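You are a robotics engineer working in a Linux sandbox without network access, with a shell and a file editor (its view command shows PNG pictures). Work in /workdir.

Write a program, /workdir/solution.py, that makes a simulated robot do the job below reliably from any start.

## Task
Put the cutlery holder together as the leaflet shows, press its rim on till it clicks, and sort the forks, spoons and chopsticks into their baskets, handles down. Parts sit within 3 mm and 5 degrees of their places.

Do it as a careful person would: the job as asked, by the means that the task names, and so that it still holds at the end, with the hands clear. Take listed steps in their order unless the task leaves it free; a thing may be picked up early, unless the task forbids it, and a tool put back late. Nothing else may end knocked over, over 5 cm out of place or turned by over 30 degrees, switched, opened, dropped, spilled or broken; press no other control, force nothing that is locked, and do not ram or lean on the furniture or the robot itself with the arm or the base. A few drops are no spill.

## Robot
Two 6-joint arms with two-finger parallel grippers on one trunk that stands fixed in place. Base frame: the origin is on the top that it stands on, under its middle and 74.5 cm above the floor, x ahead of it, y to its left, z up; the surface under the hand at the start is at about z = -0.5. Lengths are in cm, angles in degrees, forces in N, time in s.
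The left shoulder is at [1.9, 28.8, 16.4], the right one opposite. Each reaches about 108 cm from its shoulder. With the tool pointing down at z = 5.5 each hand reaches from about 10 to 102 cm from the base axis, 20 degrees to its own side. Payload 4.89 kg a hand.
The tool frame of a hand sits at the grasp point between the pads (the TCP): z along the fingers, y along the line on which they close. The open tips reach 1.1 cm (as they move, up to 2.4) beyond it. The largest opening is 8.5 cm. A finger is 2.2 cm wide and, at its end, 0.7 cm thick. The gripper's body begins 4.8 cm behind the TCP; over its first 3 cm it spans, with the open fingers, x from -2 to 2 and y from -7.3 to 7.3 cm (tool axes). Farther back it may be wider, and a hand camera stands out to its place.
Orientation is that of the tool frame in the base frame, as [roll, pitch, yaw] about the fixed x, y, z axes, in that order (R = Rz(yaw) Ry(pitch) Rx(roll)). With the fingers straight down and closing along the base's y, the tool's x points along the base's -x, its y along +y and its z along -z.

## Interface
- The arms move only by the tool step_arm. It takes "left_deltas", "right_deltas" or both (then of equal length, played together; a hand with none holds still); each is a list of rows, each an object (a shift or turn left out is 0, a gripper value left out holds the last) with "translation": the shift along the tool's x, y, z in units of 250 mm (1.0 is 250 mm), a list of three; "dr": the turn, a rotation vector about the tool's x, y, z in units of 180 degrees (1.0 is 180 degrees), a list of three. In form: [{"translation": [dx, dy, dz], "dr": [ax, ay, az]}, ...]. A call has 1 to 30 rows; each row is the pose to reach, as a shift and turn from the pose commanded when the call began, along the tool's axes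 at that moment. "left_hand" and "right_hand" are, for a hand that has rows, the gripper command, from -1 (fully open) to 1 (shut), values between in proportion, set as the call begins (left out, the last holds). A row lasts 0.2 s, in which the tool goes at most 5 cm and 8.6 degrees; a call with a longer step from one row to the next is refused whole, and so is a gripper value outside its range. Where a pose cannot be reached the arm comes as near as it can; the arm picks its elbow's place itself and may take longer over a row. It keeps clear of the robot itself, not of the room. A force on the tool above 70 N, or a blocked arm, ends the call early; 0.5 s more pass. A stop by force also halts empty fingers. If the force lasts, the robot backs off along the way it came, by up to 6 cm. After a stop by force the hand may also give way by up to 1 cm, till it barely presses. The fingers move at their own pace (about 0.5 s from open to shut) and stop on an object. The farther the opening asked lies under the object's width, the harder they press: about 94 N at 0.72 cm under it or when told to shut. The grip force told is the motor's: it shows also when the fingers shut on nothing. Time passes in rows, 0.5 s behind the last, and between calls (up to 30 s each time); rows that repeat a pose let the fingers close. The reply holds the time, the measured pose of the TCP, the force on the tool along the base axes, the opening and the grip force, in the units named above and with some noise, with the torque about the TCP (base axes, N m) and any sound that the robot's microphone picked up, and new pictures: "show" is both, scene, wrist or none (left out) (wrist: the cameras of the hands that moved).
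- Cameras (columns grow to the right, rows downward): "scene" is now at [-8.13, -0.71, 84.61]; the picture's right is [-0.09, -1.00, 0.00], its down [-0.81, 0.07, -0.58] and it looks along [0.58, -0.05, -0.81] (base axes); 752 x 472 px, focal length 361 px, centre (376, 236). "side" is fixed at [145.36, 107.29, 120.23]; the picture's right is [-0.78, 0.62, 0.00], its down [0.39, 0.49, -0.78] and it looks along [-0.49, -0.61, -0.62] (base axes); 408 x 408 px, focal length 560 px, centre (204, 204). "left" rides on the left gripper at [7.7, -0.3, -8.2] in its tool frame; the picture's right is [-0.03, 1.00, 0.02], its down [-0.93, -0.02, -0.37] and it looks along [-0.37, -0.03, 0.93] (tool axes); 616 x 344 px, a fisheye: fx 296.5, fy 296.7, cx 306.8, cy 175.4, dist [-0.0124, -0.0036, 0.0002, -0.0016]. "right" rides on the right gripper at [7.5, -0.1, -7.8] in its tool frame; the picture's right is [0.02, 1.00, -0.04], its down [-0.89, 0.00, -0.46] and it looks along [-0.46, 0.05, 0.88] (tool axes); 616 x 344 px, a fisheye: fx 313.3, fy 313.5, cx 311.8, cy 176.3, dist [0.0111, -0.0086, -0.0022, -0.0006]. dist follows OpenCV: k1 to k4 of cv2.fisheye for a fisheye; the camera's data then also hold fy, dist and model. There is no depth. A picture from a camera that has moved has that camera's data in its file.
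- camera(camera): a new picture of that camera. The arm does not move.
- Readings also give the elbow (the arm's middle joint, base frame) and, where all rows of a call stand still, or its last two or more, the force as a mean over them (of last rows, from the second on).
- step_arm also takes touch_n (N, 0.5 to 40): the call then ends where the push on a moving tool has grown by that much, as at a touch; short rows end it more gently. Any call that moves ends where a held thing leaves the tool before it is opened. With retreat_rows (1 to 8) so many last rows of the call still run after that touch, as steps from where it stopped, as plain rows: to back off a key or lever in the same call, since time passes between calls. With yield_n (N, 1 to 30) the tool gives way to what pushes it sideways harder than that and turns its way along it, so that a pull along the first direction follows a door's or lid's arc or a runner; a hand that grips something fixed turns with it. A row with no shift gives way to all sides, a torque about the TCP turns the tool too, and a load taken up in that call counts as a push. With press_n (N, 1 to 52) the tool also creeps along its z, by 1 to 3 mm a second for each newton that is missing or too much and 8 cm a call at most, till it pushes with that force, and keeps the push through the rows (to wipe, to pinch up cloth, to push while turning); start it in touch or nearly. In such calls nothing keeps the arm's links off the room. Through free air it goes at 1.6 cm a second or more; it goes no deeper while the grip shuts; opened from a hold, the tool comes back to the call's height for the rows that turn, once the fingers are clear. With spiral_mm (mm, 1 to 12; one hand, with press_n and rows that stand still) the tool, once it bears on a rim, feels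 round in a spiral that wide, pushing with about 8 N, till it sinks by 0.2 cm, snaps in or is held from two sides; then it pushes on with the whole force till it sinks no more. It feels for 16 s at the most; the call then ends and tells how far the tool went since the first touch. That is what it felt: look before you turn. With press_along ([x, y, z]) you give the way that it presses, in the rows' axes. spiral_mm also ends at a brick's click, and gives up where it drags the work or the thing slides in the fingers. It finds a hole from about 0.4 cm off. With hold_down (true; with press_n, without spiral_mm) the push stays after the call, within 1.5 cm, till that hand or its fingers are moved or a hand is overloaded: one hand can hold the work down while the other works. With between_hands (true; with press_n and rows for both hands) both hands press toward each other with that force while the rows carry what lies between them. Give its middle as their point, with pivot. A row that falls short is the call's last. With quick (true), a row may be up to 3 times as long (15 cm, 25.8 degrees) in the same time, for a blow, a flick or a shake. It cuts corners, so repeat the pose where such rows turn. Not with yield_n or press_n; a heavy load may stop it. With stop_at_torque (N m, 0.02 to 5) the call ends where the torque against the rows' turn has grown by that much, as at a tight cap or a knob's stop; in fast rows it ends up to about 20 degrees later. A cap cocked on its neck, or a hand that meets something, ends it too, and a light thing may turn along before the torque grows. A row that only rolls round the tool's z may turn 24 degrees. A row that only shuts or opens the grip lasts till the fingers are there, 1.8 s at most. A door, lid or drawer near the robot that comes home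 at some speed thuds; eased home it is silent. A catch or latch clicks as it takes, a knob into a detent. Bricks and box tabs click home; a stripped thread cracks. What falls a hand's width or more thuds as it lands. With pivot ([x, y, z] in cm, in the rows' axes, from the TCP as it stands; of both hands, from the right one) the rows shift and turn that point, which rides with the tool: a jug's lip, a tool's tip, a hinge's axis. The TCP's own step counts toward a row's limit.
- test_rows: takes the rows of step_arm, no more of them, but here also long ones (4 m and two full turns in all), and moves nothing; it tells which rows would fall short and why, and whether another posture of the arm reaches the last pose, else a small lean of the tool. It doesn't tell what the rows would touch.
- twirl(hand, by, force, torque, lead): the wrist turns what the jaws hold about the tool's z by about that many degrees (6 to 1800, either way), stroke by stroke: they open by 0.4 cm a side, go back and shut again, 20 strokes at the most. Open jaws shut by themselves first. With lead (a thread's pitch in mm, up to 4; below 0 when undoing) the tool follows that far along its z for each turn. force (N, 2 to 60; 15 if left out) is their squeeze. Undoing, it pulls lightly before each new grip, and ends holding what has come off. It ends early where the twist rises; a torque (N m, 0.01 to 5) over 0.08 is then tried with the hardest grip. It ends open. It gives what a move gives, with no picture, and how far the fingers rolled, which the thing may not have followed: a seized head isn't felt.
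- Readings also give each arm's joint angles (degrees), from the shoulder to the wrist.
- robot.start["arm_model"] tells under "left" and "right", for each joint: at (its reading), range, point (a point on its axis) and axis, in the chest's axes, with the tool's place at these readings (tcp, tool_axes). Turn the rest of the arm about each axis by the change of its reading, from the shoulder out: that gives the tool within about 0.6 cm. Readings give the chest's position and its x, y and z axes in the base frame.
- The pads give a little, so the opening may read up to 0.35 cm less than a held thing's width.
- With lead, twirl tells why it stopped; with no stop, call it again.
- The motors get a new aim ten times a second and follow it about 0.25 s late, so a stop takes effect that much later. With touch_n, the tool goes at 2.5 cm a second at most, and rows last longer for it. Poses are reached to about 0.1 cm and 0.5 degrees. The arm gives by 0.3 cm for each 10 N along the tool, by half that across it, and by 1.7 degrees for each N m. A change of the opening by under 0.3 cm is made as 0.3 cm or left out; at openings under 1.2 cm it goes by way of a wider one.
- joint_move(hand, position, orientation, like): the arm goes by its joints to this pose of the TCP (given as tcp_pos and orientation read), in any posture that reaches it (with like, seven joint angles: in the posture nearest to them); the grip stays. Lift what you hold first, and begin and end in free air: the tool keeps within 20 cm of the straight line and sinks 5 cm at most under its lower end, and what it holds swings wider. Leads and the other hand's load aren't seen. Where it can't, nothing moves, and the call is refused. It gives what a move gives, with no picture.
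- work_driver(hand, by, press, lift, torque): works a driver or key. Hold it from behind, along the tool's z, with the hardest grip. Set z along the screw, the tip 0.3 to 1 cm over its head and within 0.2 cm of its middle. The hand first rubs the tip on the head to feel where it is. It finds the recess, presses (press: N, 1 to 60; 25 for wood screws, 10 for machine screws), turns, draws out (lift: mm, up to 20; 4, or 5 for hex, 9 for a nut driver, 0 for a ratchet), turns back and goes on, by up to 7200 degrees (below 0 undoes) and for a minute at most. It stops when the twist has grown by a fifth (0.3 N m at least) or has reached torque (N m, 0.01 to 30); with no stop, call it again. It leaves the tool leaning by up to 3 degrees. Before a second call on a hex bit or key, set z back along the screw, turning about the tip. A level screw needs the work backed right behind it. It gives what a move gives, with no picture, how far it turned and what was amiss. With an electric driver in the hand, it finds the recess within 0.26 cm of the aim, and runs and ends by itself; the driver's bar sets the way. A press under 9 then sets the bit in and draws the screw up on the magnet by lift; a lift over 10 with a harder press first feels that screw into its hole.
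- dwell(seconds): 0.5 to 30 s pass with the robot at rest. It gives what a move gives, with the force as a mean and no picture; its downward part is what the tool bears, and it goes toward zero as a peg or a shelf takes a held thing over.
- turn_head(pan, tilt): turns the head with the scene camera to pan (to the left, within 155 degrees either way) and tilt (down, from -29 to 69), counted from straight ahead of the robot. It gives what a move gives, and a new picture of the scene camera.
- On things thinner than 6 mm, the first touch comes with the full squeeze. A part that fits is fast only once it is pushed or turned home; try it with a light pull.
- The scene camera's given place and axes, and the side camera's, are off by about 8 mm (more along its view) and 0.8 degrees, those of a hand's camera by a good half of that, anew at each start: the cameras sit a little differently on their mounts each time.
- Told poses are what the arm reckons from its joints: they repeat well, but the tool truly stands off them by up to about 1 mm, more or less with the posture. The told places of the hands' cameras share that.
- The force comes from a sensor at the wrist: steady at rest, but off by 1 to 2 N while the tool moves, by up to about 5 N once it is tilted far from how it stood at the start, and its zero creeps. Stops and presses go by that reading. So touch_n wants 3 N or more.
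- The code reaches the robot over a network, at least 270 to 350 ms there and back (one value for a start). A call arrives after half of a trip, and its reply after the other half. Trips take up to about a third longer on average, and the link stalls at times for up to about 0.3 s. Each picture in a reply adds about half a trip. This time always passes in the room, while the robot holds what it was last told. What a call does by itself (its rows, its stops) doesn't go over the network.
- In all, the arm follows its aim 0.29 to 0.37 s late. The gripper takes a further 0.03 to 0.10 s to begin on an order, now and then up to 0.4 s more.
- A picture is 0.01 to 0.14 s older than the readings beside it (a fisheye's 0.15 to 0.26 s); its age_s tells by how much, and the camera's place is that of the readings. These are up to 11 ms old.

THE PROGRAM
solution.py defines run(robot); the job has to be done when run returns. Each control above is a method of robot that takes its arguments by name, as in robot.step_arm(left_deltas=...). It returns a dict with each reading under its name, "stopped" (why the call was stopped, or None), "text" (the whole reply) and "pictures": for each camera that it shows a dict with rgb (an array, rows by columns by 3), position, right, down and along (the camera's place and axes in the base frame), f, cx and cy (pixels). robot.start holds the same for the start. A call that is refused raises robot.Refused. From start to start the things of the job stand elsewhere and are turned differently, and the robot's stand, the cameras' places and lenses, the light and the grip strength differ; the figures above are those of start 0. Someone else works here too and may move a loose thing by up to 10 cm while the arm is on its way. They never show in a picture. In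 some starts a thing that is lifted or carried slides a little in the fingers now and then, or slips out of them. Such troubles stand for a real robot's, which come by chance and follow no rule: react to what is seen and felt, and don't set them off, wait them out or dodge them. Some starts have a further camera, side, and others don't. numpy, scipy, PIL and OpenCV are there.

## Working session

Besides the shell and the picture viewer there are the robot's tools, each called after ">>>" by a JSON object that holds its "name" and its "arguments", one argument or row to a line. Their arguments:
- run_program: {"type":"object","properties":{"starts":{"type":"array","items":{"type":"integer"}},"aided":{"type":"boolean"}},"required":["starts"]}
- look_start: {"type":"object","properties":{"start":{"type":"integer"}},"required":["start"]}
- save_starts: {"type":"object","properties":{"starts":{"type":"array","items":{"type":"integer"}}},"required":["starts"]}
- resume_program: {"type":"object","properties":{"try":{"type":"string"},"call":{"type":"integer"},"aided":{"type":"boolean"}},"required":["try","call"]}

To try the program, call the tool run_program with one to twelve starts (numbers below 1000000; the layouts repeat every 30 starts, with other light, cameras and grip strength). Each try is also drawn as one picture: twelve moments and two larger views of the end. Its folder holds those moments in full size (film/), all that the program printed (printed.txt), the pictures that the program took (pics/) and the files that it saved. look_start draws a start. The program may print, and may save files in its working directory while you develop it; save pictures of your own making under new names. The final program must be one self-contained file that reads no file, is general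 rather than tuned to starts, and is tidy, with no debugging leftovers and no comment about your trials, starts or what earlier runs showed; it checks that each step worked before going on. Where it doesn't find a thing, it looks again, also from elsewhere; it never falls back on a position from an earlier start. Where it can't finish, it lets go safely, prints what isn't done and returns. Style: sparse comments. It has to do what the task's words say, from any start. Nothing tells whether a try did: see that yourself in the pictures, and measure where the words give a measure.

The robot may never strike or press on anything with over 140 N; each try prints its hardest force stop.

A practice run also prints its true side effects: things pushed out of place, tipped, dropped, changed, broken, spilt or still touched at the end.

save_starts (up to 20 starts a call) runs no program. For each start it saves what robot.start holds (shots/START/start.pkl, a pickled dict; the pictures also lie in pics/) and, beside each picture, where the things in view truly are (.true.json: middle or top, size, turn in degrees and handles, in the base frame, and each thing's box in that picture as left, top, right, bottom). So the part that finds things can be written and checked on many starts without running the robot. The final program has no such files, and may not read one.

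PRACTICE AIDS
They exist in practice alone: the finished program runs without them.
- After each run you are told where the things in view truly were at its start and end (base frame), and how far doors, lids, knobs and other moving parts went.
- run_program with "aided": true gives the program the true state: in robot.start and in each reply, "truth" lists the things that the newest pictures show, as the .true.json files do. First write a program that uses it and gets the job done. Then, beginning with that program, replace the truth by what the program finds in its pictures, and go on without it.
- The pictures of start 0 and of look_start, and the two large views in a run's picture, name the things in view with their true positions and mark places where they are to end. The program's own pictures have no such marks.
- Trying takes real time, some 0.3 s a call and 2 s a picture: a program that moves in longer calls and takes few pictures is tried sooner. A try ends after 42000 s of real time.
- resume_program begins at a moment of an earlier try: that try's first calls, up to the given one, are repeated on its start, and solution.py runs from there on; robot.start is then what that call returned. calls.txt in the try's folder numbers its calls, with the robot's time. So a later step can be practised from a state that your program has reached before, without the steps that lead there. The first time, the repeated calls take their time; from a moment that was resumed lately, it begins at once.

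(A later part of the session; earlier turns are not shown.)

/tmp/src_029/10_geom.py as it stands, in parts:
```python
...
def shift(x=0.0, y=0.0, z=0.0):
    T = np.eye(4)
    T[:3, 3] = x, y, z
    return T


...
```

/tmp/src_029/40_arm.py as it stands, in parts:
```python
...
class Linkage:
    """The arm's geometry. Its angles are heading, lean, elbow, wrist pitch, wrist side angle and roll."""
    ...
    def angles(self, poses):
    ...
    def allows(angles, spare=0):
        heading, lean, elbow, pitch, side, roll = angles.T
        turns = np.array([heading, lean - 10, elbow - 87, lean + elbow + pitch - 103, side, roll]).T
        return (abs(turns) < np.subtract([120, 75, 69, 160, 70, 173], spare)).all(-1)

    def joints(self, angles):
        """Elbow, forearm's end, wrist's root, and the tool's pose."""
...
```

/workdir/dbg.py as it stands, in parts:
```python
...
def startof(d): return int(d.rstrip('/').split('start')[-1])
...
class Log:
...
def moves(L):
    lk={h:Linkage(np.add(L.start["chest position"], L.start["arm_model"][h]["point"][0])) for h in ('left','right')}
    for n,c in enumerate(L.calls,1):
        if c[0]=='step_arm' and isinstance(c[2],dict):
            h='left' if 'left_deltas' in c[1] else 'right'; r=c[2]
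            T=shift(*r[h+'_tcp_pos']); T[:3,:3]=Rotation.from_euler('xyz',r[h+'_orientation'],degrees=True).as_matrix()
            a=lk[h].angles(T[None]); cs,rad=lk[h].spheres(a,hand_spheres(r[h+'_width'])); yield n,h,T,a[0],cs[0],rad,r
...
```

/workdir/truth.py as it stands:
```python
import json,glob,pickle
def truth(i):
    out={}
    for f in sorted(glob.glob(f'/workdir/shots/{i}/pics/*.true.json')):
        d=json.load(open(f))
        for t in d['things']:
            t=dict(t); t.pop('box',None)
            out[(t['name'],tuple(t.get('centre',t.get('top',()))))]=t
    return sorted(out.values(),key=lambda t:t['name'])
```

View /workdir/runs/029_start199/film.png

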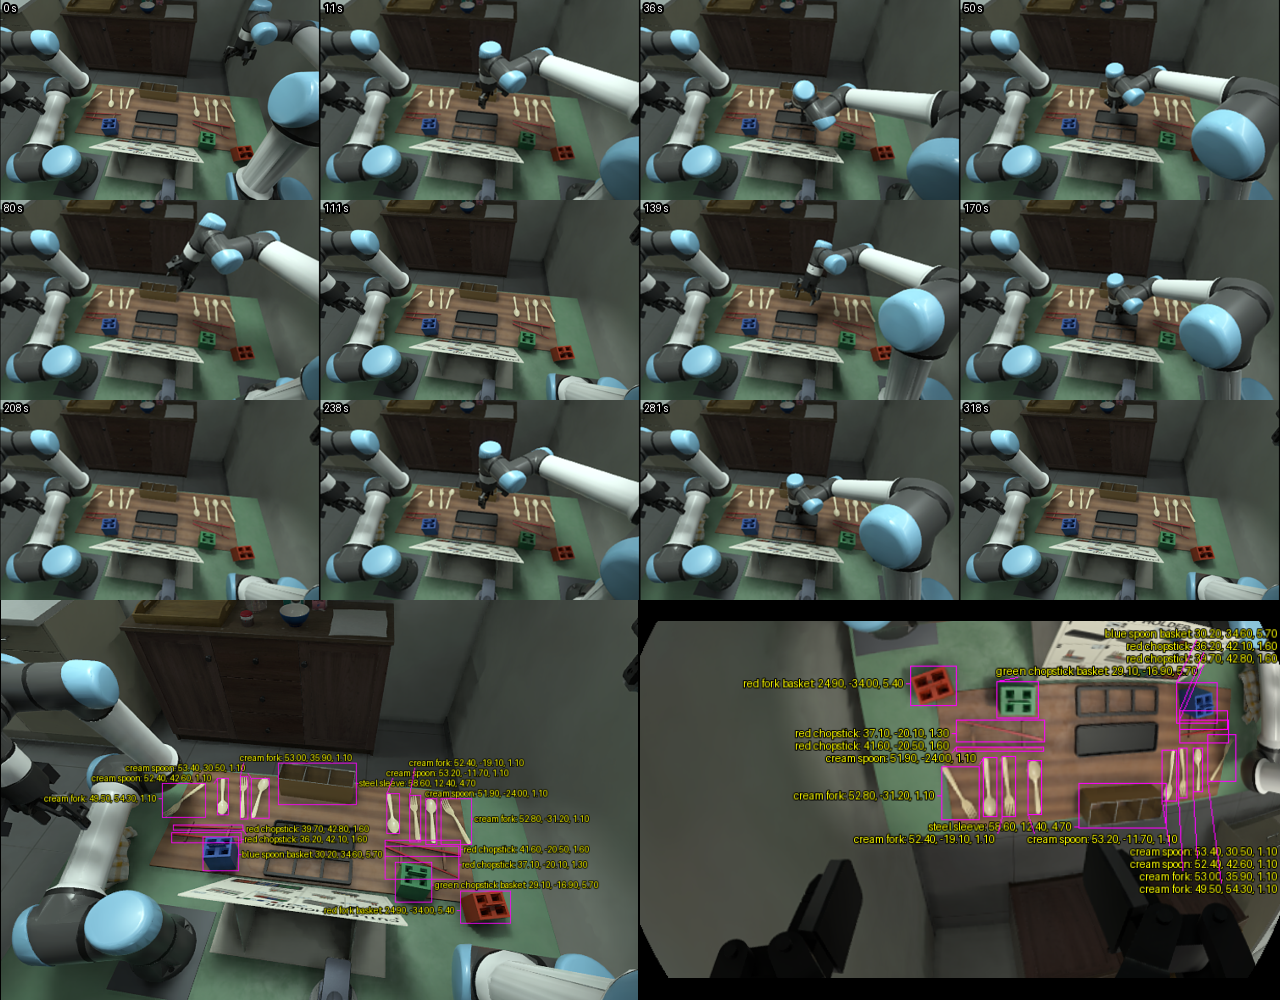

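```bash
cd /workdir && cat > /tmp/a.py <<'E'
from dbg import *
S={}
for f in glob.glob('/workdir/shots/*/start.pkl'): S[int(f.split('/')[-2])]=pickle.load(open(f,'rb'))
for d in glob.glob('/workdir/runs/0[12][0-489]_*/log.pkl'):
    S[startof(os.path.dirname(d))]=pickle.load(open(d,'rb'))[0]
pickle.dump({k:{a:b for a,b in v.items() if a!='pictures'} for k,v in S.items()},open('/workdir/v/starts.pkl','wb'))
print(len(S))
for n in sorted(S,key=lambda n:(n%30,n)):
    s=S[n]
    for h in ('left','right'):
        T=shift(*s[h+'_tcp_pos']); T[:3,:3]=Rotation.from_euler('xyz',s[h+'_orientation'],degrees=True).as_matrix()
        lk=Linkage(np.add(s["chest position"], s["arm_model"][h]["point"][0])); a=lk.angles(T[None]); e=lk.joints(a)[0][0]
        j=np.array(s[h+'_joint angles'])
        if n%30==19 and h=='left' or abs(j[0]-a[0,0])>2 or abs(j[1]-a[0,1])>2 or not lk.allows(a)[0] or abs(a[0,0])>45: print(n,h,s[h+'_tcp_pos'],s[h+'_orientation'],j,a[0].round(0),lk.allows(a)[0],s[h+'_elbow'])
print(S[199]['arm_model']['left'])
E
./py /tmp/a.py; grep -n -B3 -A3 leant runs/029_start198/notes.txt | cut -c1-200 | sed 's/  */ /g' | head -60
```

```text
133
0 left [54.6, 12.94, 28.56] [180.0, 0.0, -179.9] [17.2  8.5  0.  89.9 98.3 90.  17.3] [-17.   8.  90.  -0.   0. -17.] True [11.69, 39.5, 58.39]
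30 left [57.7, 15.82, 33.19] [180.0, 0.0, -179.9] [13.5  9.8  0.  81.6 91.3 90.  13.5] [-13.  10.  82.  -0.   0. -14.] True [12.81, 39.63, 58.29]
60 left [63.25, 18.92, 25.68] [180.0, 0.1, -180.0] [  9.4  16.1   0.   84.8 100.9  90.    9.4] [-9. 16. 85.  0.  0. -9.] True [17.47, 39.41, 57.19]
120 left [57.56, 14.94, 32.69] [-180.0, 0.0, -179.9] [14.4 10.2  0.  81.8 91.9 90.  14.4] [-14.  10.  82.   0.  -0. -14.] True [13.1, 39.5, 58.2]
150 left [65.05, 25.26, 24.2] [180.0, 0.0, -180.0] [  3.2  16.    0.   87.1 103.1  90.    3.2] [-3. 16. 87. -0.  0. -3.] True [17.6, 40.62, 57.29]
180 left [53.67, 16.37, 28.58] [180.0, 0.0, -180.0] [13.9  5.   0.  93.8 98.7 90.  14. ] [-14.   5.  94.  -0.   0. -14.] True [9.39, 40.4, 58.71]
1 left [59.89, 27.61, 29.3] [180.0, -0.1, -180.0] [ 1.   7.1  0.  90.3 97.3 90.   1.1] [-1.  7. 90. -0. -0. -1.] True [11.29, 41.2, 58.6]
31 left [50.83, 23.61, 34.61] [-179.9, -0.2, 180.0] [ 6.1 -3.5  0.  93.5 89.8 89.9  6.1] [-6. -3. 93. -0. -0. -6.] True [3.42, 41.6, 58.81]
121 left [51.85, 21.43, 28.65] [-180.0, 0.0, 179.9] [ 8.7 -0.4  0.  99.3 98.9 90.   8.6] [-9. -0. 99.  0. -0. -9.] True [5.62, 41.42, 58.91]
181 left [61.01, 23.91, 31.58] [-179.9, 0.0, 179.9] [ 4.8  9.7  0.  84.  93.7 89.9  4.7] [-5. 10. 84.  0. -0. -5.] True [13.1, 40.72, 58.29]
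2 left [55.08, 10.65, 27.52] [180.0, 0.0, -180.0] [19.3 10.9  0.  88.5 99.4 90.  19.3] [-19.  11.  89.  -0.   0. -19.] True [13.31, 38.69, 58.1]
32 left [55.03, 10.62, 26.48] [-180.0, -0.1, -179.9] [ 19.3  11.1   0.   89.7 100.8  89.9  19.4] [-19.  11.  90.  -0.  -0. -19.] True [13.52, 38.61, 58.11]
122 left [61.06, 20.81, 30.78] [-180.0, 0.0, -179.9] [ 7.9 11.4  0.  83.2 94.6 90.   8. ] [-8. 11. 83.  0. -0. -8.] True [14.18, 40.2, 58.09]
152 left [53.14, 17.97, 34.8] [180.0, 0.0, -180.0] [12.3  2.7  0.  87.1 89.8 90.  12.4] [-12.   3.  87.  -0.   0. -12.] True [7.81, 40.91, 58.91]
182 left [53.47, 16.96, 28.83] [180.0, 0.0, 180.0] [13.4  4.3  0.  94.1 98.4 90.  13.3] [-13.   4.  94.  -0.   0. -13.] True [9.0, 40.62, 58.82]
3 left [38.64, 27.6, 29.42] [180.0, 0.0, 179.9] [  1.7 -22.3   0.  115.4  93.1  90.    1.7] [ -2. -22. 115.  -0.   0.  -2.] True [-10.11, 41.79, 55.68]
33 left [46.12, 31.98, 32.14] [-180.0, 0.0, 180.0] [ -4.9 -13.7   0.  105.7  92.   90.   -4.9] [  5. -14. 106.  -0.  -0.   5.] True [-3.89, 40.39, 57.7]
63 left [49.06, 27.24, 28.47] [179.9, 0.0, -180.0] [  1.8  -7.1   0.  105.7  98.6  90.1   1.8] [ -2.  -7. 106.  -0.   0.  -2.] True [0.68, 41.48, 58.59]
93 left [47.34, 30.21, 31.38] [-180.0, 0.0, -179.9] [ -2.2 -11.2   0.  104.9  93.7  90.   -2.1] [  2. -11. 105.  -0.  -0.   2.] True [-2.18, 40.99, 58.1]
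123 left [45.85, 32.39, 25.99] [180.0, 0.1, -180.0] [ -5.5 -13.3   0.  114.4 101.2  90.   -5.5] [  6. -13. 114.   0.  -0.   6.] True [-3.59, 40.41, 57.82]
183 left [46.13, 31.95, 32.0] [180.0, 0.0, -180.0] [ -4.9 -13.7   0.  105.9  92.2  90.   -4.9] [  5. -14. 106.   0.   0.   5.] True [-3.98, 40.5, 57.71]
4 left [55.04, 11.01, 26.99] [180.0, 0.0, 180.0] [ 19.   10.7   0.   89.6 100.2  90.   19. ] [-19.  11.  90.  -0.   0. -19.] True [13.19, 38.8, 58.18]
34 left [56.03, 3.82, 31.02] [-180.0, 0.0, -179.9] [25.1 16.9  0.  75.8 92.7 90.  25.2] [-25.  17.  76.   0.  -0. -25.] True [16.89, 36.1, 57.11]
124 left [55.37, 8.97, 30.15] [180.0, 0.0, -180.0] [20.7 12.   0.  83.3 95.3 90.  20.7] [-21.  12.  83.  -0.   0. -21.] True [13.99, 38.21, 58.01]
154 left [55.63, 7.58, 32.04] [180.0, -0.1, -179.9] [21.9 13.3  0.  78.9 92.1 90.  22. ] [-22.  13.  79.  -0.  -0. -22.] True [14.8, 37.7, 57.8]
184 left [56.05, 1.98, 24.92] [180.0, 0.0, -180.0] [ 26.6  19.5   0.   81.3 100.8  90.   26.6] [-27.  19.  81.  -0.   0. -27.] True [18.41, 35.0, 56.51]
5 left [54.26, 25.59, 24.3] [180.0, 0.0, -179.8] [  3.5   1.8   0.  103.5 105.4  90.    3.7] [ -4.   2. 103.  -0.   0.  -4.] True [7.31, 41.22, 58.91]
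35 left [53.34, 26.47, 30.77] [-180.0, -0.1, 180.0] [ 2.5 -1.3  0.  97.  95.6 90.   2.6] [-3. -1. 97. -0. -0. -3.] True [5.01, 41.31, 58.92]
65 left [53.54, 16.8, 30.43] [-180.0, 0.0, -179.9] [13.5  4.2  0.  91.8 96.1 90.  13.6] [-14.   4.  92.   0.  -0. -14.] True [8.89, 40.6, 58.81]
125 left [56.54, 23.23, 26.56] [-180.0, 0.0, 180.0] [  6.    5.2   0.   96.5 101.7  90.    6. ] [-6.  5. 97.  0. -0. -6.] True [9.7, 40.9, 58.71]
155 left [52.21, 20.59, 33.74] [-180.0, -0.1, -179.9] [ 9.6  0.   0.  91.5 91.4 90.   9.7] [-10.  -0.  91.  -0.  -0. -10.] True [5.8, 41.31, 58.9]
185 left [61.07, 18.4, 26.57] [180.0, 0.1, 180.0] [ 10.3  13.3   0.   87.  100.4  90.   10.3] [-10.  13.  87.   0.   0. -10.] True [15.5, 39.6, 57.81]
6 left [66.15, 22.12, 27.49] [-180.0, 0.0, -180.0] [ 6.1 17.9  0.  79.7 97.6 90.   6. ] [-6. 18. 80.  0. -0. -6.] True [18.9, 39.91, 56.88]
36 left [54.6, 12.97, 32.46] [180.0, 0.0, -179.9] [17.2  7.9  0.  84.8 92.7 90.  17.2] [-17.   8.  85.  -0.   0. -17.] True [11.41, 39.59, 58.49]
156 left [65.42, 20.67, 24.53] [180.0, 0.0, -180.0] [  7.5  18.3   0.   83.6 101.8  90.    7.5] [-8. 18. 84. -0.  0. -8.] True [19.11, 39.61, 56.8]
186 left [54.27, 14.28, 31.3] [-180.0, 0.1, 179.9] [15.9  6.6  0.  88.  94.7 90.  15.8] [-16.   7.  88.   0.   0. -16.] True [10.5, 39.98, 58.6]
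7 left [46.01, 32.05, 34.39] [-179.9, 0.0, 179.9] [ -5.1 -13.9   0.  102.5  88.6  89.9  -5.1] [  5. -14. 102.  -0.  -0.   5.] True [-4.13, 40.4, 57.69]
37 left [60.5, 36.33, 29.65] [-180.0, 0.0, 180.0] [-8.2  5.7  0.  91.4 97.1 90.  -8.2] [ 8.  6. 91. -0. -0.  8.] True [10.31, 41.9, 58.7]
127 left [48.86, 27.59, 27.03] [180.0, -0.1, -179.9] [  1.3  -7.2   0.  107.9 100.7  90.    1.4] [ -1.  -7. 108.  -0.  -0.  -1.] True [0.69, 41.4, 58.59]
187 left [37.27, 29.51, 32.21] [-180.0, 0.1, -179.9] [ -1.7 -25.5   0.  113.1  87.7  90.   -1.6] [  2. -26. 113.   0.  -0.   2.] True [-12.3, 40.79, 54.79]
8 left [51.38, 30.96, 25.95] [-180.0, 0.0, 180.0] [ -3.   -4.7   0.  107.4 102.6  90.   -3. ] [  3.  -5. 107.  -0.  -0.   3.] True [2.49, 41.07, 58.79]
128 left [51.14, 34.61, 26.78] [180.0, 0.1, -180.0] [ -7.7  -6.4   0.  107.7 101.4  90.   -7.7] [  8.  -6. 108.   0.  -0.   8.] True [1.39, 40.69, 58.6]
158 left [49.18, 35.01, 30.67] [180.0, -0.1, 179.9] [ -8.6 -10.    0.  105.   94.9  90.   -8.7] [  9. -10. 105.  -0.   0.   9.] True [-1.18, 40.2, 58.3]
188 left [46.55, 31.37, 24.5] [180.0, 0.2, -179.9] [ -4.  -11.4   0.  115.2 104.   90.   -3.8] [  4. -11. 115.   0.  -0.   4.] True [-2.3, 40.72, 58.11]
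9 left [53.4, 17.17, 29.42] [-180.0, 0.0, 180.0] [13.2  4.   0.  93.6 97.6 90.  13.2] [-13.   4.  94.   0.  -0. -13.] True [8.71, 40.6, 58.81]
39 left [54.27, 14.35, 26.5] [-179.9, 0.1, -179.9] [ 15.9   7.5   0.   94.  101.7  90.   15.9] [-16.   7.  94.   0.  -0. -16.] True [11.1, 39.8, 58.5]
129 left [52.15, 20.69, 32.66] [179.9, -0.1, -179.9] [ 9.6 -0.1  0.  93.  92.8 90.1  9.7] [-10.  -0.  93.  -0.   0. -10.] True [5.81, 41.31, 58.92]
159 left [54.33, 14.06, 28.27] [180.0, 0.0, 180.0] [16.2  7.4  0.  91.5 98.8 90.  16.2] [-16.   7.  92.  -0.   0. -16.] True [11.11, 39.8, 58.52]
189 left [54.71, 12.33, 26.47] [-179.9, 0.0, -180.0] [ 17.7   9.4   0.   91.8 101.3  89.9  17.8] [-18.   9.  92.   0.  -0. -18.] True [12.41, 39.2, 58.29]
10 left [60.52, 15.61, 26.39] [-180.0, 0.0, -179.9] [ 13.1  14.3   0.   86.  100.3  90.   13.2] [-13.  14.  86.   0.  -0. -13.] True [16.1, 38.9, 57.59]
130 left [59.58, 26.03, 27.5] [180.0, 0.0, 180.0] [  2.7   7.7   0.   92.3 100.   90.    2.7] [-3.  8. 92. -0.  0. -3.] True [11.6, 41.01, 58.49]
160 left [62.58, 24.98, 26.99] [-180.0, -0.1, -180.0] [ 3.6 12.2  0.  87.7 99.9 90.   3.6] [-4. 12. 88. -0. -0. -4.] True [14.9, 40.7, 57.91]
190 left [54.35, 13.94, 27.72] [180.0, 0.0, 180.0] [16.3  7.6  0.  92.1 99.7 90.  16.3] [-16.   8.  92.  -0.   0. -16.] True [11.2, 39.8, 58.49]
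11 left [52.17, 20.67, 25.94] [-180.0, 0.0, -180.0] [  9.5   1.1   0.  101.8 102.9  90.    9.5] [-10.   1. 102.   0.  -0. -10.] True [6.68, 41.2, 58.9]
131 left [64.65, 34.72, 32.81] [180.0, 0.0, 179.9] [-6.  11.3  0.  80.2 91.5 90.  -6.1] [ 6. 11. 80.  0.  0.  6.] True [14.38, 42.19, 58.11]
161 left [50.94, 23.46, 28.1] [180.0, 0.0, 180.0] [  6.4  -2.6   0.  102.2  99.7  90.    6.4] [ -6.  -3. 102.  -0.   0.  -6.] True [4.01, 41.5, 58.9]
191 left [53.22, 17.67, 26.59] [-179.9, 0.0, 179.9] [ 12.6   4.    0.   97.7 101.8  89.9  12.5] [-13.   4.  98.   0.  -0. -12.] True [8.81, 40.71, 58.8]
132 left [51.62, 21.99, 31.01] [-180.0, 0.0, 180.0] [ 8.1 -1.5  0.  96.9 95.4 90.   8.1] [-8. -1. 97.  0. -0. -8.] True [4.8, 41.5, 58.91]
162 left [56.24, 23.71, 27.77] [-180.0, 0.0, -180.0] [  5.5   4.2   0.   95.8 100.1  90.    5.5] [-5.  4. 96.  0. -0. -5.] True [9.1, 41.01, 58.81]
192 left [62.93, 30.98, 28.43] [-180.0, 0.0, -180.0] [-2.4 10.3  0.  87.9 98.2 90.  -2.4] [ 2. 10. 88. -0. -0.  2.] True [13.72, 41.6, 58.2]
13 left [49.5, 39.08, 24.96] [180.0, -0.1, -179.9] [-14.   -8.9   0.  112.5 103.5  90.  -14. ] [ 14.  -9. 112.  -0.   0.  14.] True [-0.23, 39.7, 58.39]
43 left [50.8, 33.45, 31.61] [-180.0, 0.0, -180.0] [ -6.3  -7.4   0.  101.4  94.   90.   -6.2] [  6.  -7. 101.  -0.  -0.   6.] True [0.6, 40.72, 58.47]
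133 left [56.86, 41.81, 31.79] [180.0, 0.1, -180.0] [-15.   -0.1   0.   94.4  94.4  90.  -15. ] [15. -0. 94.  0. -0. 15.] True [6.09, 41.3, 58.9]
163 left [54.26, 37.04, 27.32] [180.0, 0.0, 180.0] [-10.1  -2.5   0.  103.3 100.7  90.  -10.1] [ 10.  -3. 103.   0.   0.  10.] True [4.29, 40.97, 58.9]
193 left [54.11, 32.12, 34.56] [-180.0, 0.0, 180.0] [-4.2 -2.7  0.  92.8 90.1 90.  -4.3] [ 4. -3. 93. -0. -0.  4.] True [4.09, 41.21, 58.92]
1003 left [47.38, 37.76, 31.84] [180.0, 0.0, -180.0] [-12.9 -13.3   0.  105.8  92.5  90.  -13. ] [ 13. -13. 106.   0.   0.  13.] True [-3.42, 39.1, 57.79]
14 left [44.89, 33.67, 28.6] [-180.0, 0.1, 180.0] [ -7.6 -15.7   0.  112.4  96.7  90.   -7.6] [  8. -16. 112.   0.  -0.   8.] True [-5.29, 39.8, 57.3]
134 left [46.08, 32.08, 28.19] [180.0, 0.1, -180.0] [ -5.  -13.4   0.  111.2  98.   90.   -5. ] [  5. -13. 111.   0.  -0.   5.] True [-3.71, 40.39, 57.8]
164 left [35.7, 31.32, 30.02] [180.0, 0.0, 180.0] [ -5.3 -29.    0.  118.1  89.1  90.   -5.3] [  5. -29. 118.   0.   0.   5.] True [-14.51, 39.4, 53.59]
194 left [48.4, 35.14, 32.5] [-179.9, 0.1, 179.9] [ -9.  -11.4   0.  103.4  92.1  89.9  -9.2] [  9. -11. 103.   0.  -0.   9.] True [-2.18, 39.99, 58.1]
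15 left [53.84, 15.77, 33.67] [180.0, 0.0, -180.0] [14.5  5.   0.  86.3 91.3 90.  14.5] [-15.   5.  86.  -0.   0. -15.] True [9.39, 40.4, 58.7]
135 left [57.33, 16.88, 26.75] [-179.9, 0.0, -179.9] [ 12.5   9.5   0.   91.3 100.9  89.9  12.6] [-12.  10.  91.   0.  -0. -13.] True [12.7, 39.8, 58.31]
165 left [53.8, 15.69, 24.18] [-179.9, 0.0, 180.0] [ 14.6   6.8   0.   98.3 105.1  89.9  14.6] [-15.   7.  98.   0.  -0. -15.] True [10.71, 40.08, 58.61]
195 left [54.24, 14.2, 33.41] [-180.0, 0.1, 179.9] [16.   6.5  0.  85.  91.6 90.  15.9] [-16.   7.  85.   0.   0. -16.] True [10.41, 40.01, 58.6]
16 left [60.39, 19.86, 25.16] [179.9, 0.0, 179.9] [  9.   12.1   0.   90.5 102.6  90.1   8.9] [-9. 12. 91. -0.  0. -9.] True [14.71, 39.91, 58.01]
136 left [61.04, 15.9, 24.53] [179.9, 0.0, 179.9] [ 12.7  15.2   0.   87.5 102.8  90.1  12.6] [-13.  15.  87.  -0.   0. -13.] True [16.7, 38.9, 57.41]
166 left [55.0, 10.72, 30.47] [-180.0, -0.2, 179.8] [19.2 10.3  0.  84.9 95.  90.  19. ] [-19.  10.  85.  -0.  -0. -19.] True [12.9, 38.79, 58.18]
196 left [54.91, 11.58, 31.46] [179.9, 0.0, 179.9] [18.4  9.3  0.  84.6 93.9 90.  18.3] [-18.   9.  85.  -0.   0. -18.] True [12.31, 39.1, 58.29]
17 left [54.71, 12.5, 24.48] [180.0, 0.0, 180.0] [ 17.6   9.9   0.   94.3 104.2  90.   17.6] [-18.  10.  94.  -0.   0. -18.] True [12.81, 39.1, 58.29]
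137 left [53.75, 16.13, 31.79] [180.0, 0.0, -180.0] [14.2  4.8  0.  89.3 94.  90.  14.2] [-14.   5.  89.  -0.   0. -14.] True [9.2, 40.48, 58.8]
167 left [46.86, 7.86, 34.78] [179.9, 0.2, -179.9] [25.4  3.1  0.  86.8 90.  90.2 25.5] [-25.   3.  87.   0.   0. -25.] True [7.8, 40.4, 58.8]
197 left [54.1, 14.81, 29.57] [-180.0, 0.0, 180.0] [15.4  6.4  0.  90.7 97.  90.  15.4] [-15.   6.  91.   0.  -0. -15.] True [10.39, 40.11, 58.6]
18 left [52.57, 19.62, 32.67] [180.0, 0.1, 180.0] [10.6  1.   0.  92.  93.  90.  10.7] [-11.   1.  92.   0.   0. -11.] True [6.58, 41.21, 58.89]
138 left [53.83, 27.41, 25.99] [180.0, 0.0, 180.0] [  1.4   0.    0.  102.8 102.8  90.    1.4] [ -1.  -0. 103.  -0.   0.  -1.] True [5.99, 41.31, 58.89]
168 left [50.32, 24.74, 31.95] [-180.0, 0.0, 179.9] [ 4.9 -4.7  0.  98.5 93.8 90.   4.8] [-5. -5. 98.  0. -0. -5.] True [2.51, 41.6, 58.79]
198 left [62.74, 26.36, 28.86] [180.0, 0.1, 180.0] [ 2.2 11.4  0.  85.9 97.4 90.   2.3] [-2. 11. 86.  0.  0. -2.] True [14.39, 41.0, 58.1]
19 left [28.3, 26.62, 32.03] [179.9, -0.1, 179.9] [  5.1 -36.3   0.  118.1  81.7  90.1   5.1] [ -5. -36. 118.  -0.   0.  -5.] True [-19.12, 43.5, 50.58]
49 left [30.62, 23.92, 22.12] [180.0, 0.0, -180.0] [ 10.3 -29.8   0.  130.  100.2  90.   10.3] [-10. -30. 130.  -0.   0. -10.] True [-14.89, 45.11, 53.3]
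139 left [30.57, 23.96, 27.07] [-180.0, 0.0, 180.0] [ 10.2 -30.8   0.  123.2  92.3  90.   10.2] [-10. -31. 123.   0.  -0. -10.] True [-15.63, 45.22, 52.92]
169 left [49.87, 17.02, 43.36] [179.9, 0.0, 179.9] [14.3  0.7  0.  76.5 77.2 90.1 14.2] [-14.   1.  77.  -0.   0. -14.] True [6.29, 41.2, 58.91]
199 left [21.32, 59.02, 29.14] [-179.8, 0.0, 180.0] [167.6 -89.6   0.  110.3  20.7  90.2 167.6] [ 84. -45. 125.  -0.  -0.  84.] True [47.4, 51.81, 16.69]
140 left [40.26, 25.18, 28.22] [179.9, -0.1, 180.0] [  5.6 -18.1   0.  114.5  96.3  90.    5.6] [ -6. -18. 114.  -0.   0.  -6.] True [-7.19, 42.58, 56.8]
170 left [52.19, 20.62, 25.2] [-180.0, 0.0, -180.0] [  9.5   1.4   0.  102.6 104.   90.    9.5] [-10.   1. 103.   0.  -0. -10.] True [6.91, 41.09, 58.9]
200 left [49.12, 27.02, 28.4] [180.0, -0.1, 179.9] [  2.   -6.9   0.  105.7  98.7  89.9   2. ] [ -2.  -7. 106.  -0.  -0.  -2.] True [0.9, 41.51, 58.6]
21 left [50.3, 24.81, 32.71] [-179.9, 0.1, 180.0] [ 4.8 -4.9  0.  97.6 92.8 89.9  4.8] [-5. -5. 98.  0. -0. -5.] True [2.3, 41.6, 58.7]
141 left [46.09, 32.01, 34.05] [179.9, 0.2, -180.0] [ -4.9 -13.9   0.  103.   89.4  90.   -4.9] [  5. -14. 103.   0.   0.   5.] True [-4.09, 40.4, 57.69]
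171 left [47.27, 30.23, 33.37] [180.0, 0.0, -180.0] [ -2.3 -11.4   0.  102.1  90.7  90.   -2.3] [  2. -11. 102.   0.   0.   2.] True [-2.41, 40.99, 58.1]
201 left [57.13, 33.05, 33.08] [-180.0, 0.0, -180.0] [-5.   1.3  0.  91.  92.3 90.  -5. ] [ 5.  1. 91. -0. -0.  5.] True [7.0, 41.38, 58.89]
22 left [54.03, 15.05, 28.75] [-180.0, 0.0, -180.0] [15.2  6.3  0.  92.1 98.4 90.  15.2] [-15.   6.  92.   0.  -0. -15.] True [10.3, 40.1, 58.72]
142 left [52.6, 19.51, 29.67] [-180.0, 0.0, -179.9] [10.7  1.5  0.  95.9 97.3 90.  10.8] [-11.   1.  96.   0.  -0. -11.] True [7.01, 41.12, 58.9]
172 left [57.56, 15.6, 28.85] [-179.8, 0.0, -179.9] [13.7 10.1  0.  87.5 97.6 89.8 13.7] [-14.  10.  87.   0.  -0. -14.] True [13.08, 39.58, 58.19]
202 left [53.3, 17.53, 27.82] [180.0, 0.0, 180.0] [ 12.8   4.    0.   96.  100.   90.   12.8] [-13.   4.  96.  -0.   0. -13.] True [8.7, 40.68, 58.81]
23 left [58.3, 30.16, 28.36] [-180.0, 0.0, 180.0] [-1.8  4.3  0.  94.8 99.1 90.  -1.8] [ 2.  4. 95. -0. -0.  2.] True [9.2, 41.41, 58.8]
143 left [68.04, 31.27, 26.0] [180.0, 0.0, -180.0] [-2.5 17.6  0.  82.2 99.9 90.  -2.4] [ 2. 18. 82.  0.  0.  2.] True [18.91, 41.9, 56.92]
173 left [52.84, 18.92, 26.81] [180.0, 0.0, 180.0] [ 11.3   2.8   0.   98.8 101.6  90.   11.4] [-11.   3.  99.  -0.   0. -11.] True [7.9, 40.89, 58.89]
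203 left [51.35, 22.62, 29.56] [-180.0, 0.0, 180.0] [ 7.4 -1.9  0.  99.4 97.5 90.   7.3] [-7. -2. 99.  0. -0. -7.] True [4.5, 41.51, 58.9]
24 left [61.56, 22.32, 28.26] [180.0, 0.0, 180.0] [ 6.4 11.6  0.  86.5 98.2 90.   6.4] [-6. 12. 86. -0.  0. -6.] True [14.4, 40.4, 58.0]
144 left [51.92, 21.19, 25.86] [180.0, 0.0, 180.0] [  8.9   0.6   0.  102.5 103.   90.    9. ] [ -9.   1. 102.  -0.   0.  -9.] True [6.29, 41.22, 58.9]
174 left [50.63, 24.18, 24.87] [180.0, 0.0, 179.9] [  5.6  -2.4   0.  106.9 104.4  90.    5.5] [ -6.  -2. 107.  -0.   0.  -5.] True [4.11, 41.48, 58.9]
25 left [68.32, 29.83, 26.57] [180.0, 0.0, 180.0] [-1.1 18.3  0.  80.5 98.8 90.  -1.1] [ 1. 18. 81.  0.  0.  1.] True [19.3, 41.61, 56.78]
145 left [64.7, 25.16, 25.98] [-180.0, 0.0, -180.0] [  3.3  15.1   0.   85.6 100.7  90.    3.3] [-3. 15. 86.  0. -0. -3.] True [16.99, 40.69, 57.4]
175 left [52.43, 20.15, 33.68] [-180.0, 0.1, 180.0] [10.1  0.4  0.  91.1 91.6 90.  10.1] [-10.   0.  91.   0.   0. -10.] True [6.2, 41.3, 58.88]
26 left [59.44, 14.61, 25.05] [180.0, 0.0, 180.0] [ 14.3  14.    0.   88.4 102.3  90.   14.3] [-14.  14.  88.  -0.   0. -14.] True [15.81, 38.79, 57.59]
56 left [64.62, 5.95, 24.65] [180.0, 0.0, 180.0] [20.4 26.1  0.  72.3 98.4 90.  20.4] [-20.  26.  72.  -0.   0. -20.] True [23.31, 34.78, 54.61]
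146 left [55.09, 10.25, 31.4] [179.8, 0.1, 179.9] [19.7 10.5  0.  83.2 93.9 90.2 19.6] [-20.  11.  83.   0.   0. -20.] True [13.1, 38.7, 58.21]
176 left [55.42, 8.68, 30.78] [-180.0, 0.0, 180.0] [21.  12.2  0.  82.1 94.3 90.  21. ] [-21.  12.  82.   0.  -0. -21.] True [14.08, 38.11, 57.9]
206 left [54.77, 12.4, 33.21] [180.0, 0.0, 180.0] [17.7  8.5  0.  83.  91.4 90.  17.7] [-18.   8.  83.  -0.   0. -18.] True [11.8, 39.39, 58.39]
27 left [42.66, 20.86, 27.54] [180.0, 0.1, 180.0] [ 11.5 -11.7   0.  110.9  99.3  90.   11.5] [-12. -12. 111.   0.   0. -12.] True [-2.59, 42.99, 58.0]
147 left [43.55, 18.9, 24.54] [180.0, 0.0, -180.0] [ 13.9  -8.1   0.  112.5 104.4  90.   13.9] [-14.  -8. 112.  -0.   0. -14.] True [0.01, 42.81, 58.49]
177 left [44.84, 15.63, 29.66] [180.0, 0.0, 180.0] [ 17.6  -5.3   0.  102.4  97.1  90.   17.6] [-18.  -5. 102.  -0.   0. -18.] True [2.11, 42.51, 58.72]
28 left [56.47, 26.07, 24.75] [-180.0, 0.0, 180.0] [  2.8   4.4   0.  100.2 104.5  90.    2.8] [ -3.   4. 100.   0.  -0.  -3.] True [9.2, 41.1, 58.79]
148 left [64.87, 35.1, 29.71] [-180.0, 0.0, 180.0] [-6.4 11.8  0.  84.1 96.  90.  -6.4] [ 6. 12. 84. -0. -0.  6.] True [14.69, 42.3, 57.99]
178 left [52.06, 20.88, 33.53] [179.9, 0.0, 180.0] [ 9.3 -0.5  0.  92.2 91.7 90.1  9.3] [-9. -0. 92. -0.  0. -9.] True [5.62, 41.4, 58.9]
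29 left [64.41, 6.26, 24.49] [180.0, 0.0, -180.0] [20.2 25.7  0.  73.1 98.8 90.  20.1] [-20.  26.  73.  -0.   0. -20.] True [23.1, 35.0, 54.71]
59 left [56.08, 0.71, 30.84] [-180.0, 0.0, 180.0] [27.6 19.7  0.  72.3 92.  90.  27.6] [-28.  20.  72.   0.  -0. -28.] True [18.38, 34.72, 56.4]
149 left [55.31, 9.39, 33.32] [-180.0, 0.0, 180.0] [20.4 11.4  0.  79.5 90.8 90.  20.4] [-20.  11.  79.   0.  -0. -20.] True [13.6, 38.41, 58.1]
179 left [55.14, 10.43, 33.72] [-180.0, 0.0, -180.0] [19.4 10.4  0.  80.1 90.4 90.  19.5] [-19.  10.  80.   0.  -0. -19.] True [13.02, 38.81, 58.18]
{'at': [167.61, -89.6, 0.0, 110.35, 20.75, 90.16, 167.62], 'range': [[-170.0, 170.0], [-95.0, 112.0], [0.0, 0.0], [2.0, 164.0], [-66.0, 273.0], [-170.0, 170.0], [-175.0, 175.0]], 'point': [[6.0, 42.0, 0.0], [3.04, 55.48, 0.0], [3.04, 55.48, 0.0], [47.36, 51.8, 0.3], [33.8, 48.82, 36.96], [31.07, 61.23, 36.96], [21.31, 59.05, 26.96]], 'axis': [[0.0, 0.0, -1.0], [0.2145, -0.9767, 0.0], [0.0, 0.0, 0.0], [0.2145, -0.9767, 0.0], [-0.2145, 0.9767, 0.0], [-0.9767, -0.2145, 0.0], [-0.0006, 0.0027, 1.0]], 'slides': [False, False, False, False, False, False, False], 'tcp': [21.32, 59.02, 12.75], 'tool_axes': [[-1.0, -0.0002, -0.0006], [-0.0002, 1.0, -0.0027], [0.0006, -0.0027, -1.0]]}
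216-#585 confirm (fork[67.98 44.62 -0.22][ 0. 0.1 -4.9],(View,View)) -> True
217-#589 shut left 0.88
218-#590 take (left,fork[67.98 44.62 -0.22][ 0. 0.1 -4.9],Grasp) ->
219:#592 TEXT the left upper arm leant on something, up to 6 N
220:#593 TEXT the left upper arm leant on something, up to 6 N
221:#595 TEXT the left upper arm leant on something, up to 5 N
222:#597 TEXT the left upper arm leant on something, up to 5 N
223-#597 load fork [0.02 0.02 0.05][ 0.3 -1.2 -0.1] 0.62 2 0
224:#598 TEXT the left upper arm leant on something, up to 7 N
225-#599 glance [ 0.07 -0.1 0. ][ 0. 0. -0.6] 0.82
226-#604 in [ 0. -0.01 0. ] [ 1.4 -0.1 0.6] 0.88
227-#607 TEXT stopped in row 9 (left hand): the held thing left the tool; the commanded pose is now the measured one
```

>>> {"name": "save_starts", "arguments": {
  "starts": [2029,2059,2089,2119,2149,2179,2209,2239,2269,2299,2329,2359,2389,2419,2449,2479,2509,2539,2569,2599]
}}

```text
shots/2029: start.pkl, pics/000_scene.true.json, pics/000_right.true.json, pics/000_left.true.json, pics/000_side.true.json
shots/2059: start.pkl, pics/000_scene.true.json, pics/000_right.true.json, pics/000_left.true.json, pics/000_side.true.json
shots/2089: start.pkl, pics/000_scene.true.json, pics/000_right.true.json, pics/000_left.true.json, pics/000_side.true.json
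shots/2119: start.pkl, pics/000_scene.true.json, pics/000_right.true.json, pics/000_left.true.json, pics/000_side.true.json
shots/2149: start.pkl, pics/000_scene.true.json, pics/000_right.true.json, pics/000_left.true.json, pics/000_side.true.json
shots/2179: start.pkl, pics/000_scene.true.json, pics/000_right.true.json, pics/000_left.true.json, pics/000_side.true.json
shots/2209: start.pkl, pics/000_scene.true.json, pics/000_right.true.json, pics/000_left.true.json, pics/000_side.true.json
shots/2239: start.pkl, pics/000_scene.true.json, pics/000_right.true.json, pics/000_left.true.json, pics/000_side.true.json
shots/2269: start.pkl, pics/000_scene.true.json, pics/000_right.true.json, pics/000_left.true.json, pics/000_side.true.json
shots/2299: start.pkl, pics/000_scene.true.json, pics/000_right.true.json, pics/000_left.true.json, pics/000_side.true.json
shots/2329: start.pkl, pics/000_scene.true.json, pics/000_right.true.json, pics/000_left.true.json, pics/000_side.true.json
shots/2359: start.pkl, pics/000_scene.true.json, pics/000_right.true.json, pics/000_left.true.json, pics/000_side.true.json
shots/2389: start.pkl, pics/000_scene.true.json, pics/000_right.true.json, pics/000_left.true.json, pics/000_side.true.json
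shots/2419: start.pkl, pics/000_scene.true.json, pics/000_right.true.json, pics/000_left.true.json, pics/000_side.true.json
shots/2449: start.pkl, pics/000_scene.true.json, pics/000_right.true.json, pics/000_left.true.json, pics/000_side.true.json
shots/2479: start.pkl, pics/000_scene.true.json, pics/000_right.true.json, pics/000_left.true.json, pics/000_side.true.json
shots/2509: start.pkl, pics/000_scene.true.json, pics/000_right.true.json, pics/000_left.true.json, pics/000_side.true.json
shots/2539: start.pkl, pics/000_scene.true.json, pics/000_right.true.json, pics/000_left.true.json, pics/000_side.true.json
shots/2569: start.pkl, pics/000_scene.true.json, pics/000_right.true.json, pics/000_left.true.json, pics/000_side.true.json
shots/2599: start.pkl, pics/000_scene.true.json, pics/000_right.true.json, pics/000_left.true.json, pics/000_side.true.json
```

```bash
cd /workdir && ./py track.py 029 2>&1 | tail -14 | cut -c1-200; grep -n "leaflet\|PLAN fork" runs/029_start198/notes.txt | cut -c1-120; cat > /tmp/a.py <<'E'
from dbg import *
L=Log('029_start198')
for n,h,T,a,cs,rad,r in moves(L):
    if 578<=n<=612 and h=='left': print(n,T[:3,3],a.round(0),'leant' in r['text'])
E
./py /tmp/a.py; cat track.py
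```

```text
029
Traceback (most recent call last):
  File "/workdir/track.py", line 19, in <module>
    for n,h,k,D,s in track(d): print('  ',n,h,k,ps(D),'%.2f'%s)
                     ~~~~~^^^
  File "/workdir/track.py", line 3, in track
    L=Log(d); lf=leaflets(L); cur=None; last=None; out=[]
  File "/workdir/dbg.py", line 36, in __init__
    s.d=d=glob.glob('/workdir/runs/'+d)[-1] if not os.path.isdir(d) else d; s.start,s.calls=pickle.load(open(d+'/log.pkl','rb'))
          ~~~~~~~~~~~~~~~~~~~~~~~~~~~~~^^^^
IndexError: list index out of range
202:#549 PLAN fork left tilt 35 open 2.6 cost 11.1
214:#580 PLAN fork left tilt 25 open 2.6 cost 14.0
231:#612 PLAN fork right tilt 12 open 2.6 cost 5.3
238:#628 PLAN fork left tilt 45 open 2.6 cost 5.4
249:#660 PLAN fork right tilt 12 open 2.6 cost 6.9
256:#676 PLAN fork left tilt 45 open 2.6 cost 6.9
578 [61.65 18.96 20.96] [ -3.  42.  53. -48. -15. -13.] False
579 [61.81 16.99 23.13] [ -5.  42.  51. -46. -16. -23.] False
581 [68.17 42.14 15.07] [ 16.  20.  95.  -1.  -8. -67.] False
583 [68.18 42.13 15.07] [ 16.  20.  95.  -1.  -8. -67.] False
584 [69.15 44.45  8.24] [  12.   40.   73.  -25.    7. -165.] False
586 [69.1  44.54  6.11] [  12.   40.   75.  -24.    7. -165.] False
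588 [69.09 44.51  2.75] [  12.   42.   77.  -24.    7. -165.] False
589 [69.09 44.51  2.74] [  12.   42.   77.  -24.    7. -165.] False
590 [69.09 44.53  6.72] [  12.   40.   75.  -24.    7. -165.] False
591 [66.48 32.53 12.42] [  7.  44.  61. -42.  -9. -85.] False
592 [63.67 21.52 21.36] [  3.  49.  46. -61. -24.  -6.] True
598 [63.69 21.54 21.34] [  3.  49.  47. -61. -24.  -6.] True
600 [55.27 22.01 21.43] [  4.  35.  70. -60. -24.  -6.] False
602 [55.29 21.93 17.67] [  3.  37.  73. -60. -23.  -6.] False
604 [55.19 20.78 13.17] [  2.  38.  76. -58. -22. -13.] False
605 [55.19 20.79 13.16] [  2.  38.  76. -58. -22. -13.] False
606 [55.16 20.79 13.76] [  2.  38.  75. -58. -22. -13.] False
607 [57.88 22.22 13.78] [  3.  41.  70. -58. -21. -13.] False
608 [59.16 22.85 13.79] [  3.  43.  66. -58. -21. -12.] False
609 [61.4  23.97 20.8 ] [  4.  44.  55. -58. -20. -12.] False
610 [61.4  23.96 20.78] [  4.  44.  55. -58. -20. -12.] False
611 [61.93 20.63 23.1 ] [ -2.  41.  53. -46. -14. -21.] False
from hull import *
def track(d,show=True):
    L=Log(d); lf=leaflets(L); cur=None; last=None; out=[]
    for n,h in L.shots():
        if n<25: continue
        leaf=[p for k,p,s in lf if k<n][-1]
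        if leaf is None: continue
        if leaf is not last: cur=last=leaf
        try: v=lview(L,n)
        except KeyError: continue
        pts=apply(cur,LEAFLET.edges[:,0]); seen=v.sees(pts)
        if seen.sum()<14: continue
        pose,score=best_fit(refine(LEAFLET,[v],cur@flat(x,0,0,a),(3,3,0,0,0,10),reaches=(16,10,5,3)) for x in (-1.5,0,1.5) for a in (-4,0,4))
        if score>0.5: cur=pose; out.append((n,h,seen.sum(),inv(leaf)@pose,score))
    return out
if __name__=='__main__':
    for d in sys.argv[1:]:
        print(d)
        for n,h,k,D,s in track(d): print('  ',n,h,k,ps(D),'%.2f'%s)
```

```bash
cd /workdir && cat hull.py; ./py track.py 029_start198 2>&1 | sed 's/  */ /g' | awk 'NR<8 || NR%3==0' | tail -24; cat > postures.py <<'E'
from dbg import *
def odd(s):
    out=[]
    for h in ('left','right'):
        T=shift(*s[h+'_tcp_pos']); T[:3,:3]=Rotation.from_euler('xyz',s[h+'_orientation'],degrees=True).as_matrix()
        lk=Linkage(np.add(s["chest position"], s["arm_model"][h]["point"][0])); a=lk.angles(T[None]); e=lk.joints(a)[0][0]
        bad=not np.linalg.norm(e-s[h+'_elbow'])<3 or not lk.allows(a)[0] or abs(s[h+'_joint angles'][5]-90)>5
        out.append((h,bad,s[h+'_tcp_pos'],s[h+'_joint angles']))
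    return out
if __name__=='__main__':
    lo,hi=map(int,sys.argv[1:3]); k=0
    for f in sorted(glob.glob('/workdir/shots/*/start.pkl')):
        n=int(f.split('/')[-2])
        if lo<=n<=hi:
            k+=1
            for h,bad,p,j in odd(pickle.load(open(f,'rb'))):
                if bad or len(sys.argv)>3 and h=='left': print(n,n%30,h,'ODD' if bad else '',np.round(p),np.round(j))
    print(k,'starts')
E
./py postures.py 2000 2600 all
```

```text
# leaflet points near the upper arm / forearm, in the link's frame, with and without reported contact
from feas import *
def leaflets(L):
    txt=notes(L); m=[int(x) for x in re.findall(r'#(\d+) MOUNT',txt)]
    ns=[n for n,h in L.shots() if n>m[1]][:2]; V=[lview(L,n) for n in ns]; tray=tray0(L)
    l=world(startof(L.d)%30).leaflet.pose; start=flat(*l[:2,3],tray[2,3]-MAT,yaw_of(l))
    pose,score=best_fit(refine(LEAFLET,V,start@shift(x,y),reaches=(16,10,5,3)) for x in (-2,0,2) for y in (-6,-3,0,3,6))
    out=[(0,pose,score)]
    ls=re.findall(r'#(\d+) leaflet (\[.*)',txt); lifted=[int(x) for x in re.findall(r'#(\d+) lifted',txt)]
    for k,n0 in enumerate(lifted):
        if 2*k+1<len(ls): out+=[(n0-3,None,0),(int(ls[2*k][0]),P(ls[2*k+1][1]),1)]
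    return out
if __name__=='__main__':
  pts=LEAFLET.boxes[0].grid(0.5); pts=pts[(abs(pts[:,1])>20.9)|(apply(inv(SHEET),pts)[:,2]>29.6)]
  for d in sys.argv[1:]:
    try: L=Log(d); lf=leaflets(L)
    except Exception as e: print(d,'skip',e); continue
    txt=notes(L); lean={int(n):(w,int(f)) for n,w,f in re.findall(r'#(\d+) TEXT.*?(upper arm|forearm|\w+) leant on something, up to (\d+)',txt)}
    lk={h:Linkage(np.add(L.start["chest position"], L.start["arm_model"][h]["point"][0])) for h in ('left','right')}
    rec=[]
    for n,c in enumerate(L.calls,1):
        if c[0]!='step_arm' or not isinstance(c[2],dict): continue
        leaf=[p for k,p,s in lf if k<n][-1]
        if leaf is None: continue
        h='left' if 'left_deltas' in c[1] else 'right'; W=apply(leaf,pts)
        T=L.tool(n,h); a=lk[h].angles(T[None]); elbow,end,root,_=lk[h].joints(a); inward=((root-end)/WRIST_OFFSET)[0]
        for name,A,B in (('upper arm',lk[h].base,elbow[0]),('forearm',elbow[0],end[0])):
            u=unit(B-A); w=np.cross(inward,u)*lk[h].inward; Q=(W-A)@np.array([u,inward,w]).T
            near=(Q[:,0]>-8)&(Q[:,0]<48)&(np.hypot(Q[:,1]-(13.8 if name=='upper arm' else 0),Q[:,2])<11)
            if near.any(): rec.append((name,n,h,Q[near],lean.get(n),lean.get(n+1),any(k<n for k in lean)))
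    pickle.dump((lf,rec),open('v/hull_%s.pkl'%os.path.basename(d),'wb')); print(d[-12:],ps(lf[0][1]),'%.2f'%lf[0][2],len(rec),flush=True)
 46 left 22 [-0.2 0.1 0. ] [0. 0. 0.3] 0.79
 48 left 39 [-0.22 0.01 0. ] [0. 0. 0.6] 0.61
 56 left 20 [0.01 0.06 0. ] [0. 0. 0.6] 0.97
 87 left 20 [-0.2 0.26 0. ] [0. 0. 0.3] 0.96
 111 right 14 [-0.15 -0.25 0. ] [0. 0. 0.5] 0.93
 127 left 22 [-0.06 -0.28 0. ] [0. 0. 0.2] 0.97
 141 left 23 [ 0.11 -0.01 0. ] [0. 0. 0.4] 0.96
 208 right 21 [-0.29 0.18 0. ] [0. 0. 0.4] 0.95
 226 left 25 [ 0.07 -0. 0. ] [0. 0. 0.4] 0.97
 248 left 21 [-0.03 -0.42 0. ] [0. 0. 0.2] 0.93
 280 right 33 [-0.04 0.44 0. ] [ 0. 0. -0.2] 0.69
 315 right 32 [ 0.2 -0.31 0. ] [ 0. 0. -1.3] 0.68
 343 right 34 [-0.08 0.48 0. ] [ 0. 0. -0.1] 0.62
 362 left 20 [ 0.08 -0.19 0. ] [ 0. 0. -0.8] 0.95
 387 left 33 [0.06 0.02 0. ] [ 0. 0. -0.2] 0.78
 407 left 20 [ 0.28 -0.1 0. ] [ 0. 0. -0.2] 0.96
 414 right 22 [-0.1 0.03 0. ] [ 0. 0. -0.1] 0.96
 452 left 27 [0.03 0.06 0. ] [ 0. 0. -0.3] 0.95
 501 left 31 [0.04 0.07 0. ] [ 0. 0. -0.1] 0.87
 549 left 31 [ 0.12 -0. 0. ] [ 0. 0. -0.] 0.91
 580 left 31 [ 0.14 -0.01 0. ] [ 0. 0. -0.] 0.93
 612 left 31 [ 0.2 -0.05 0. ] [ 0. 0. -0.2] 0.93
 660 left 30 [ 0.17 -0.03 0. ] [ 0. 0. -0.2] 0.95
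 696 left 21 [ 0.21 -0.1 0. ] [ 0. 0. -0.2] 0.88
2029 19 left  [30. 25. 29.] [  8. -33.   0. 121.  88.  90.   8.]
2059 19 left  [30. 24. 28.] [ 10. -31.   0. 123.  92.  90.  10.]
2089 19 left  [39. 26. 30.] [  4. -20.   0. 114.  93.  90.   4.]
2119 19 left  [29. 26. 30.] [  7. -34.   0. 120.  86.  90.   7.]
2149 19 left  [32. 23. 25.] [ 12. -28.   0. 125.  97.  90.  12.]
2179 19 left  [32. 22. 22.] [ 14. -25.   0. 128. 103.  90.  14.]
2209 19 left  [31. 23. 22.] [ 11. -29.   0. 130. 101.  90.  11.]
2239 19 left ODD [28. 70. 29.] [150. -93.   0.  92.  -1.  90. 150.]
2269 19 left  [30. 24. 35.] [ 10. -30.   0. 112.  81.  90.  10.]
2299 19 left  [29. 26. 35.] [  6. -35.   0. 113.  78.  90.   6.]
2329 19 left  [32. 22. 25.] [ 14. -26.   0. 123.  97.  90.  14.]
2359 19 left  [31. 24. 22.] [ 11. -29.   0. 130. 100.  90.  11.]
2389 19 left  [33. 29. 17.] [  0. -29.   0. 138. 109.  90.   0.]
2419 19 left  [32. 22. 27.] [ 14. -27.   0. 121.  94.  90.  14.]
2449 19 left  [28. 26. 26.] [  5. -37.   0. 127.  91.  90.   5.]
2479 19 left  [31. 23. 30.] [ 12. -29.   0. 118.  88.  90.  12.]
2509 19 left  [50. 17. 17.] [ 14.   5.   0. 112. 117.  90.  14.]
2539 19 left  [29. 26. 35.] [  7. -34.   0. 112.  79.  90.   7.]
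2569 19 left  [29. 26. 27.] [  5. -37.   0. 126.  90.  90.   5.]
2599 19 left  [29. 26. 28.] [  6. -36.   0. 123.  87.  90.   6.]
20 starts
```

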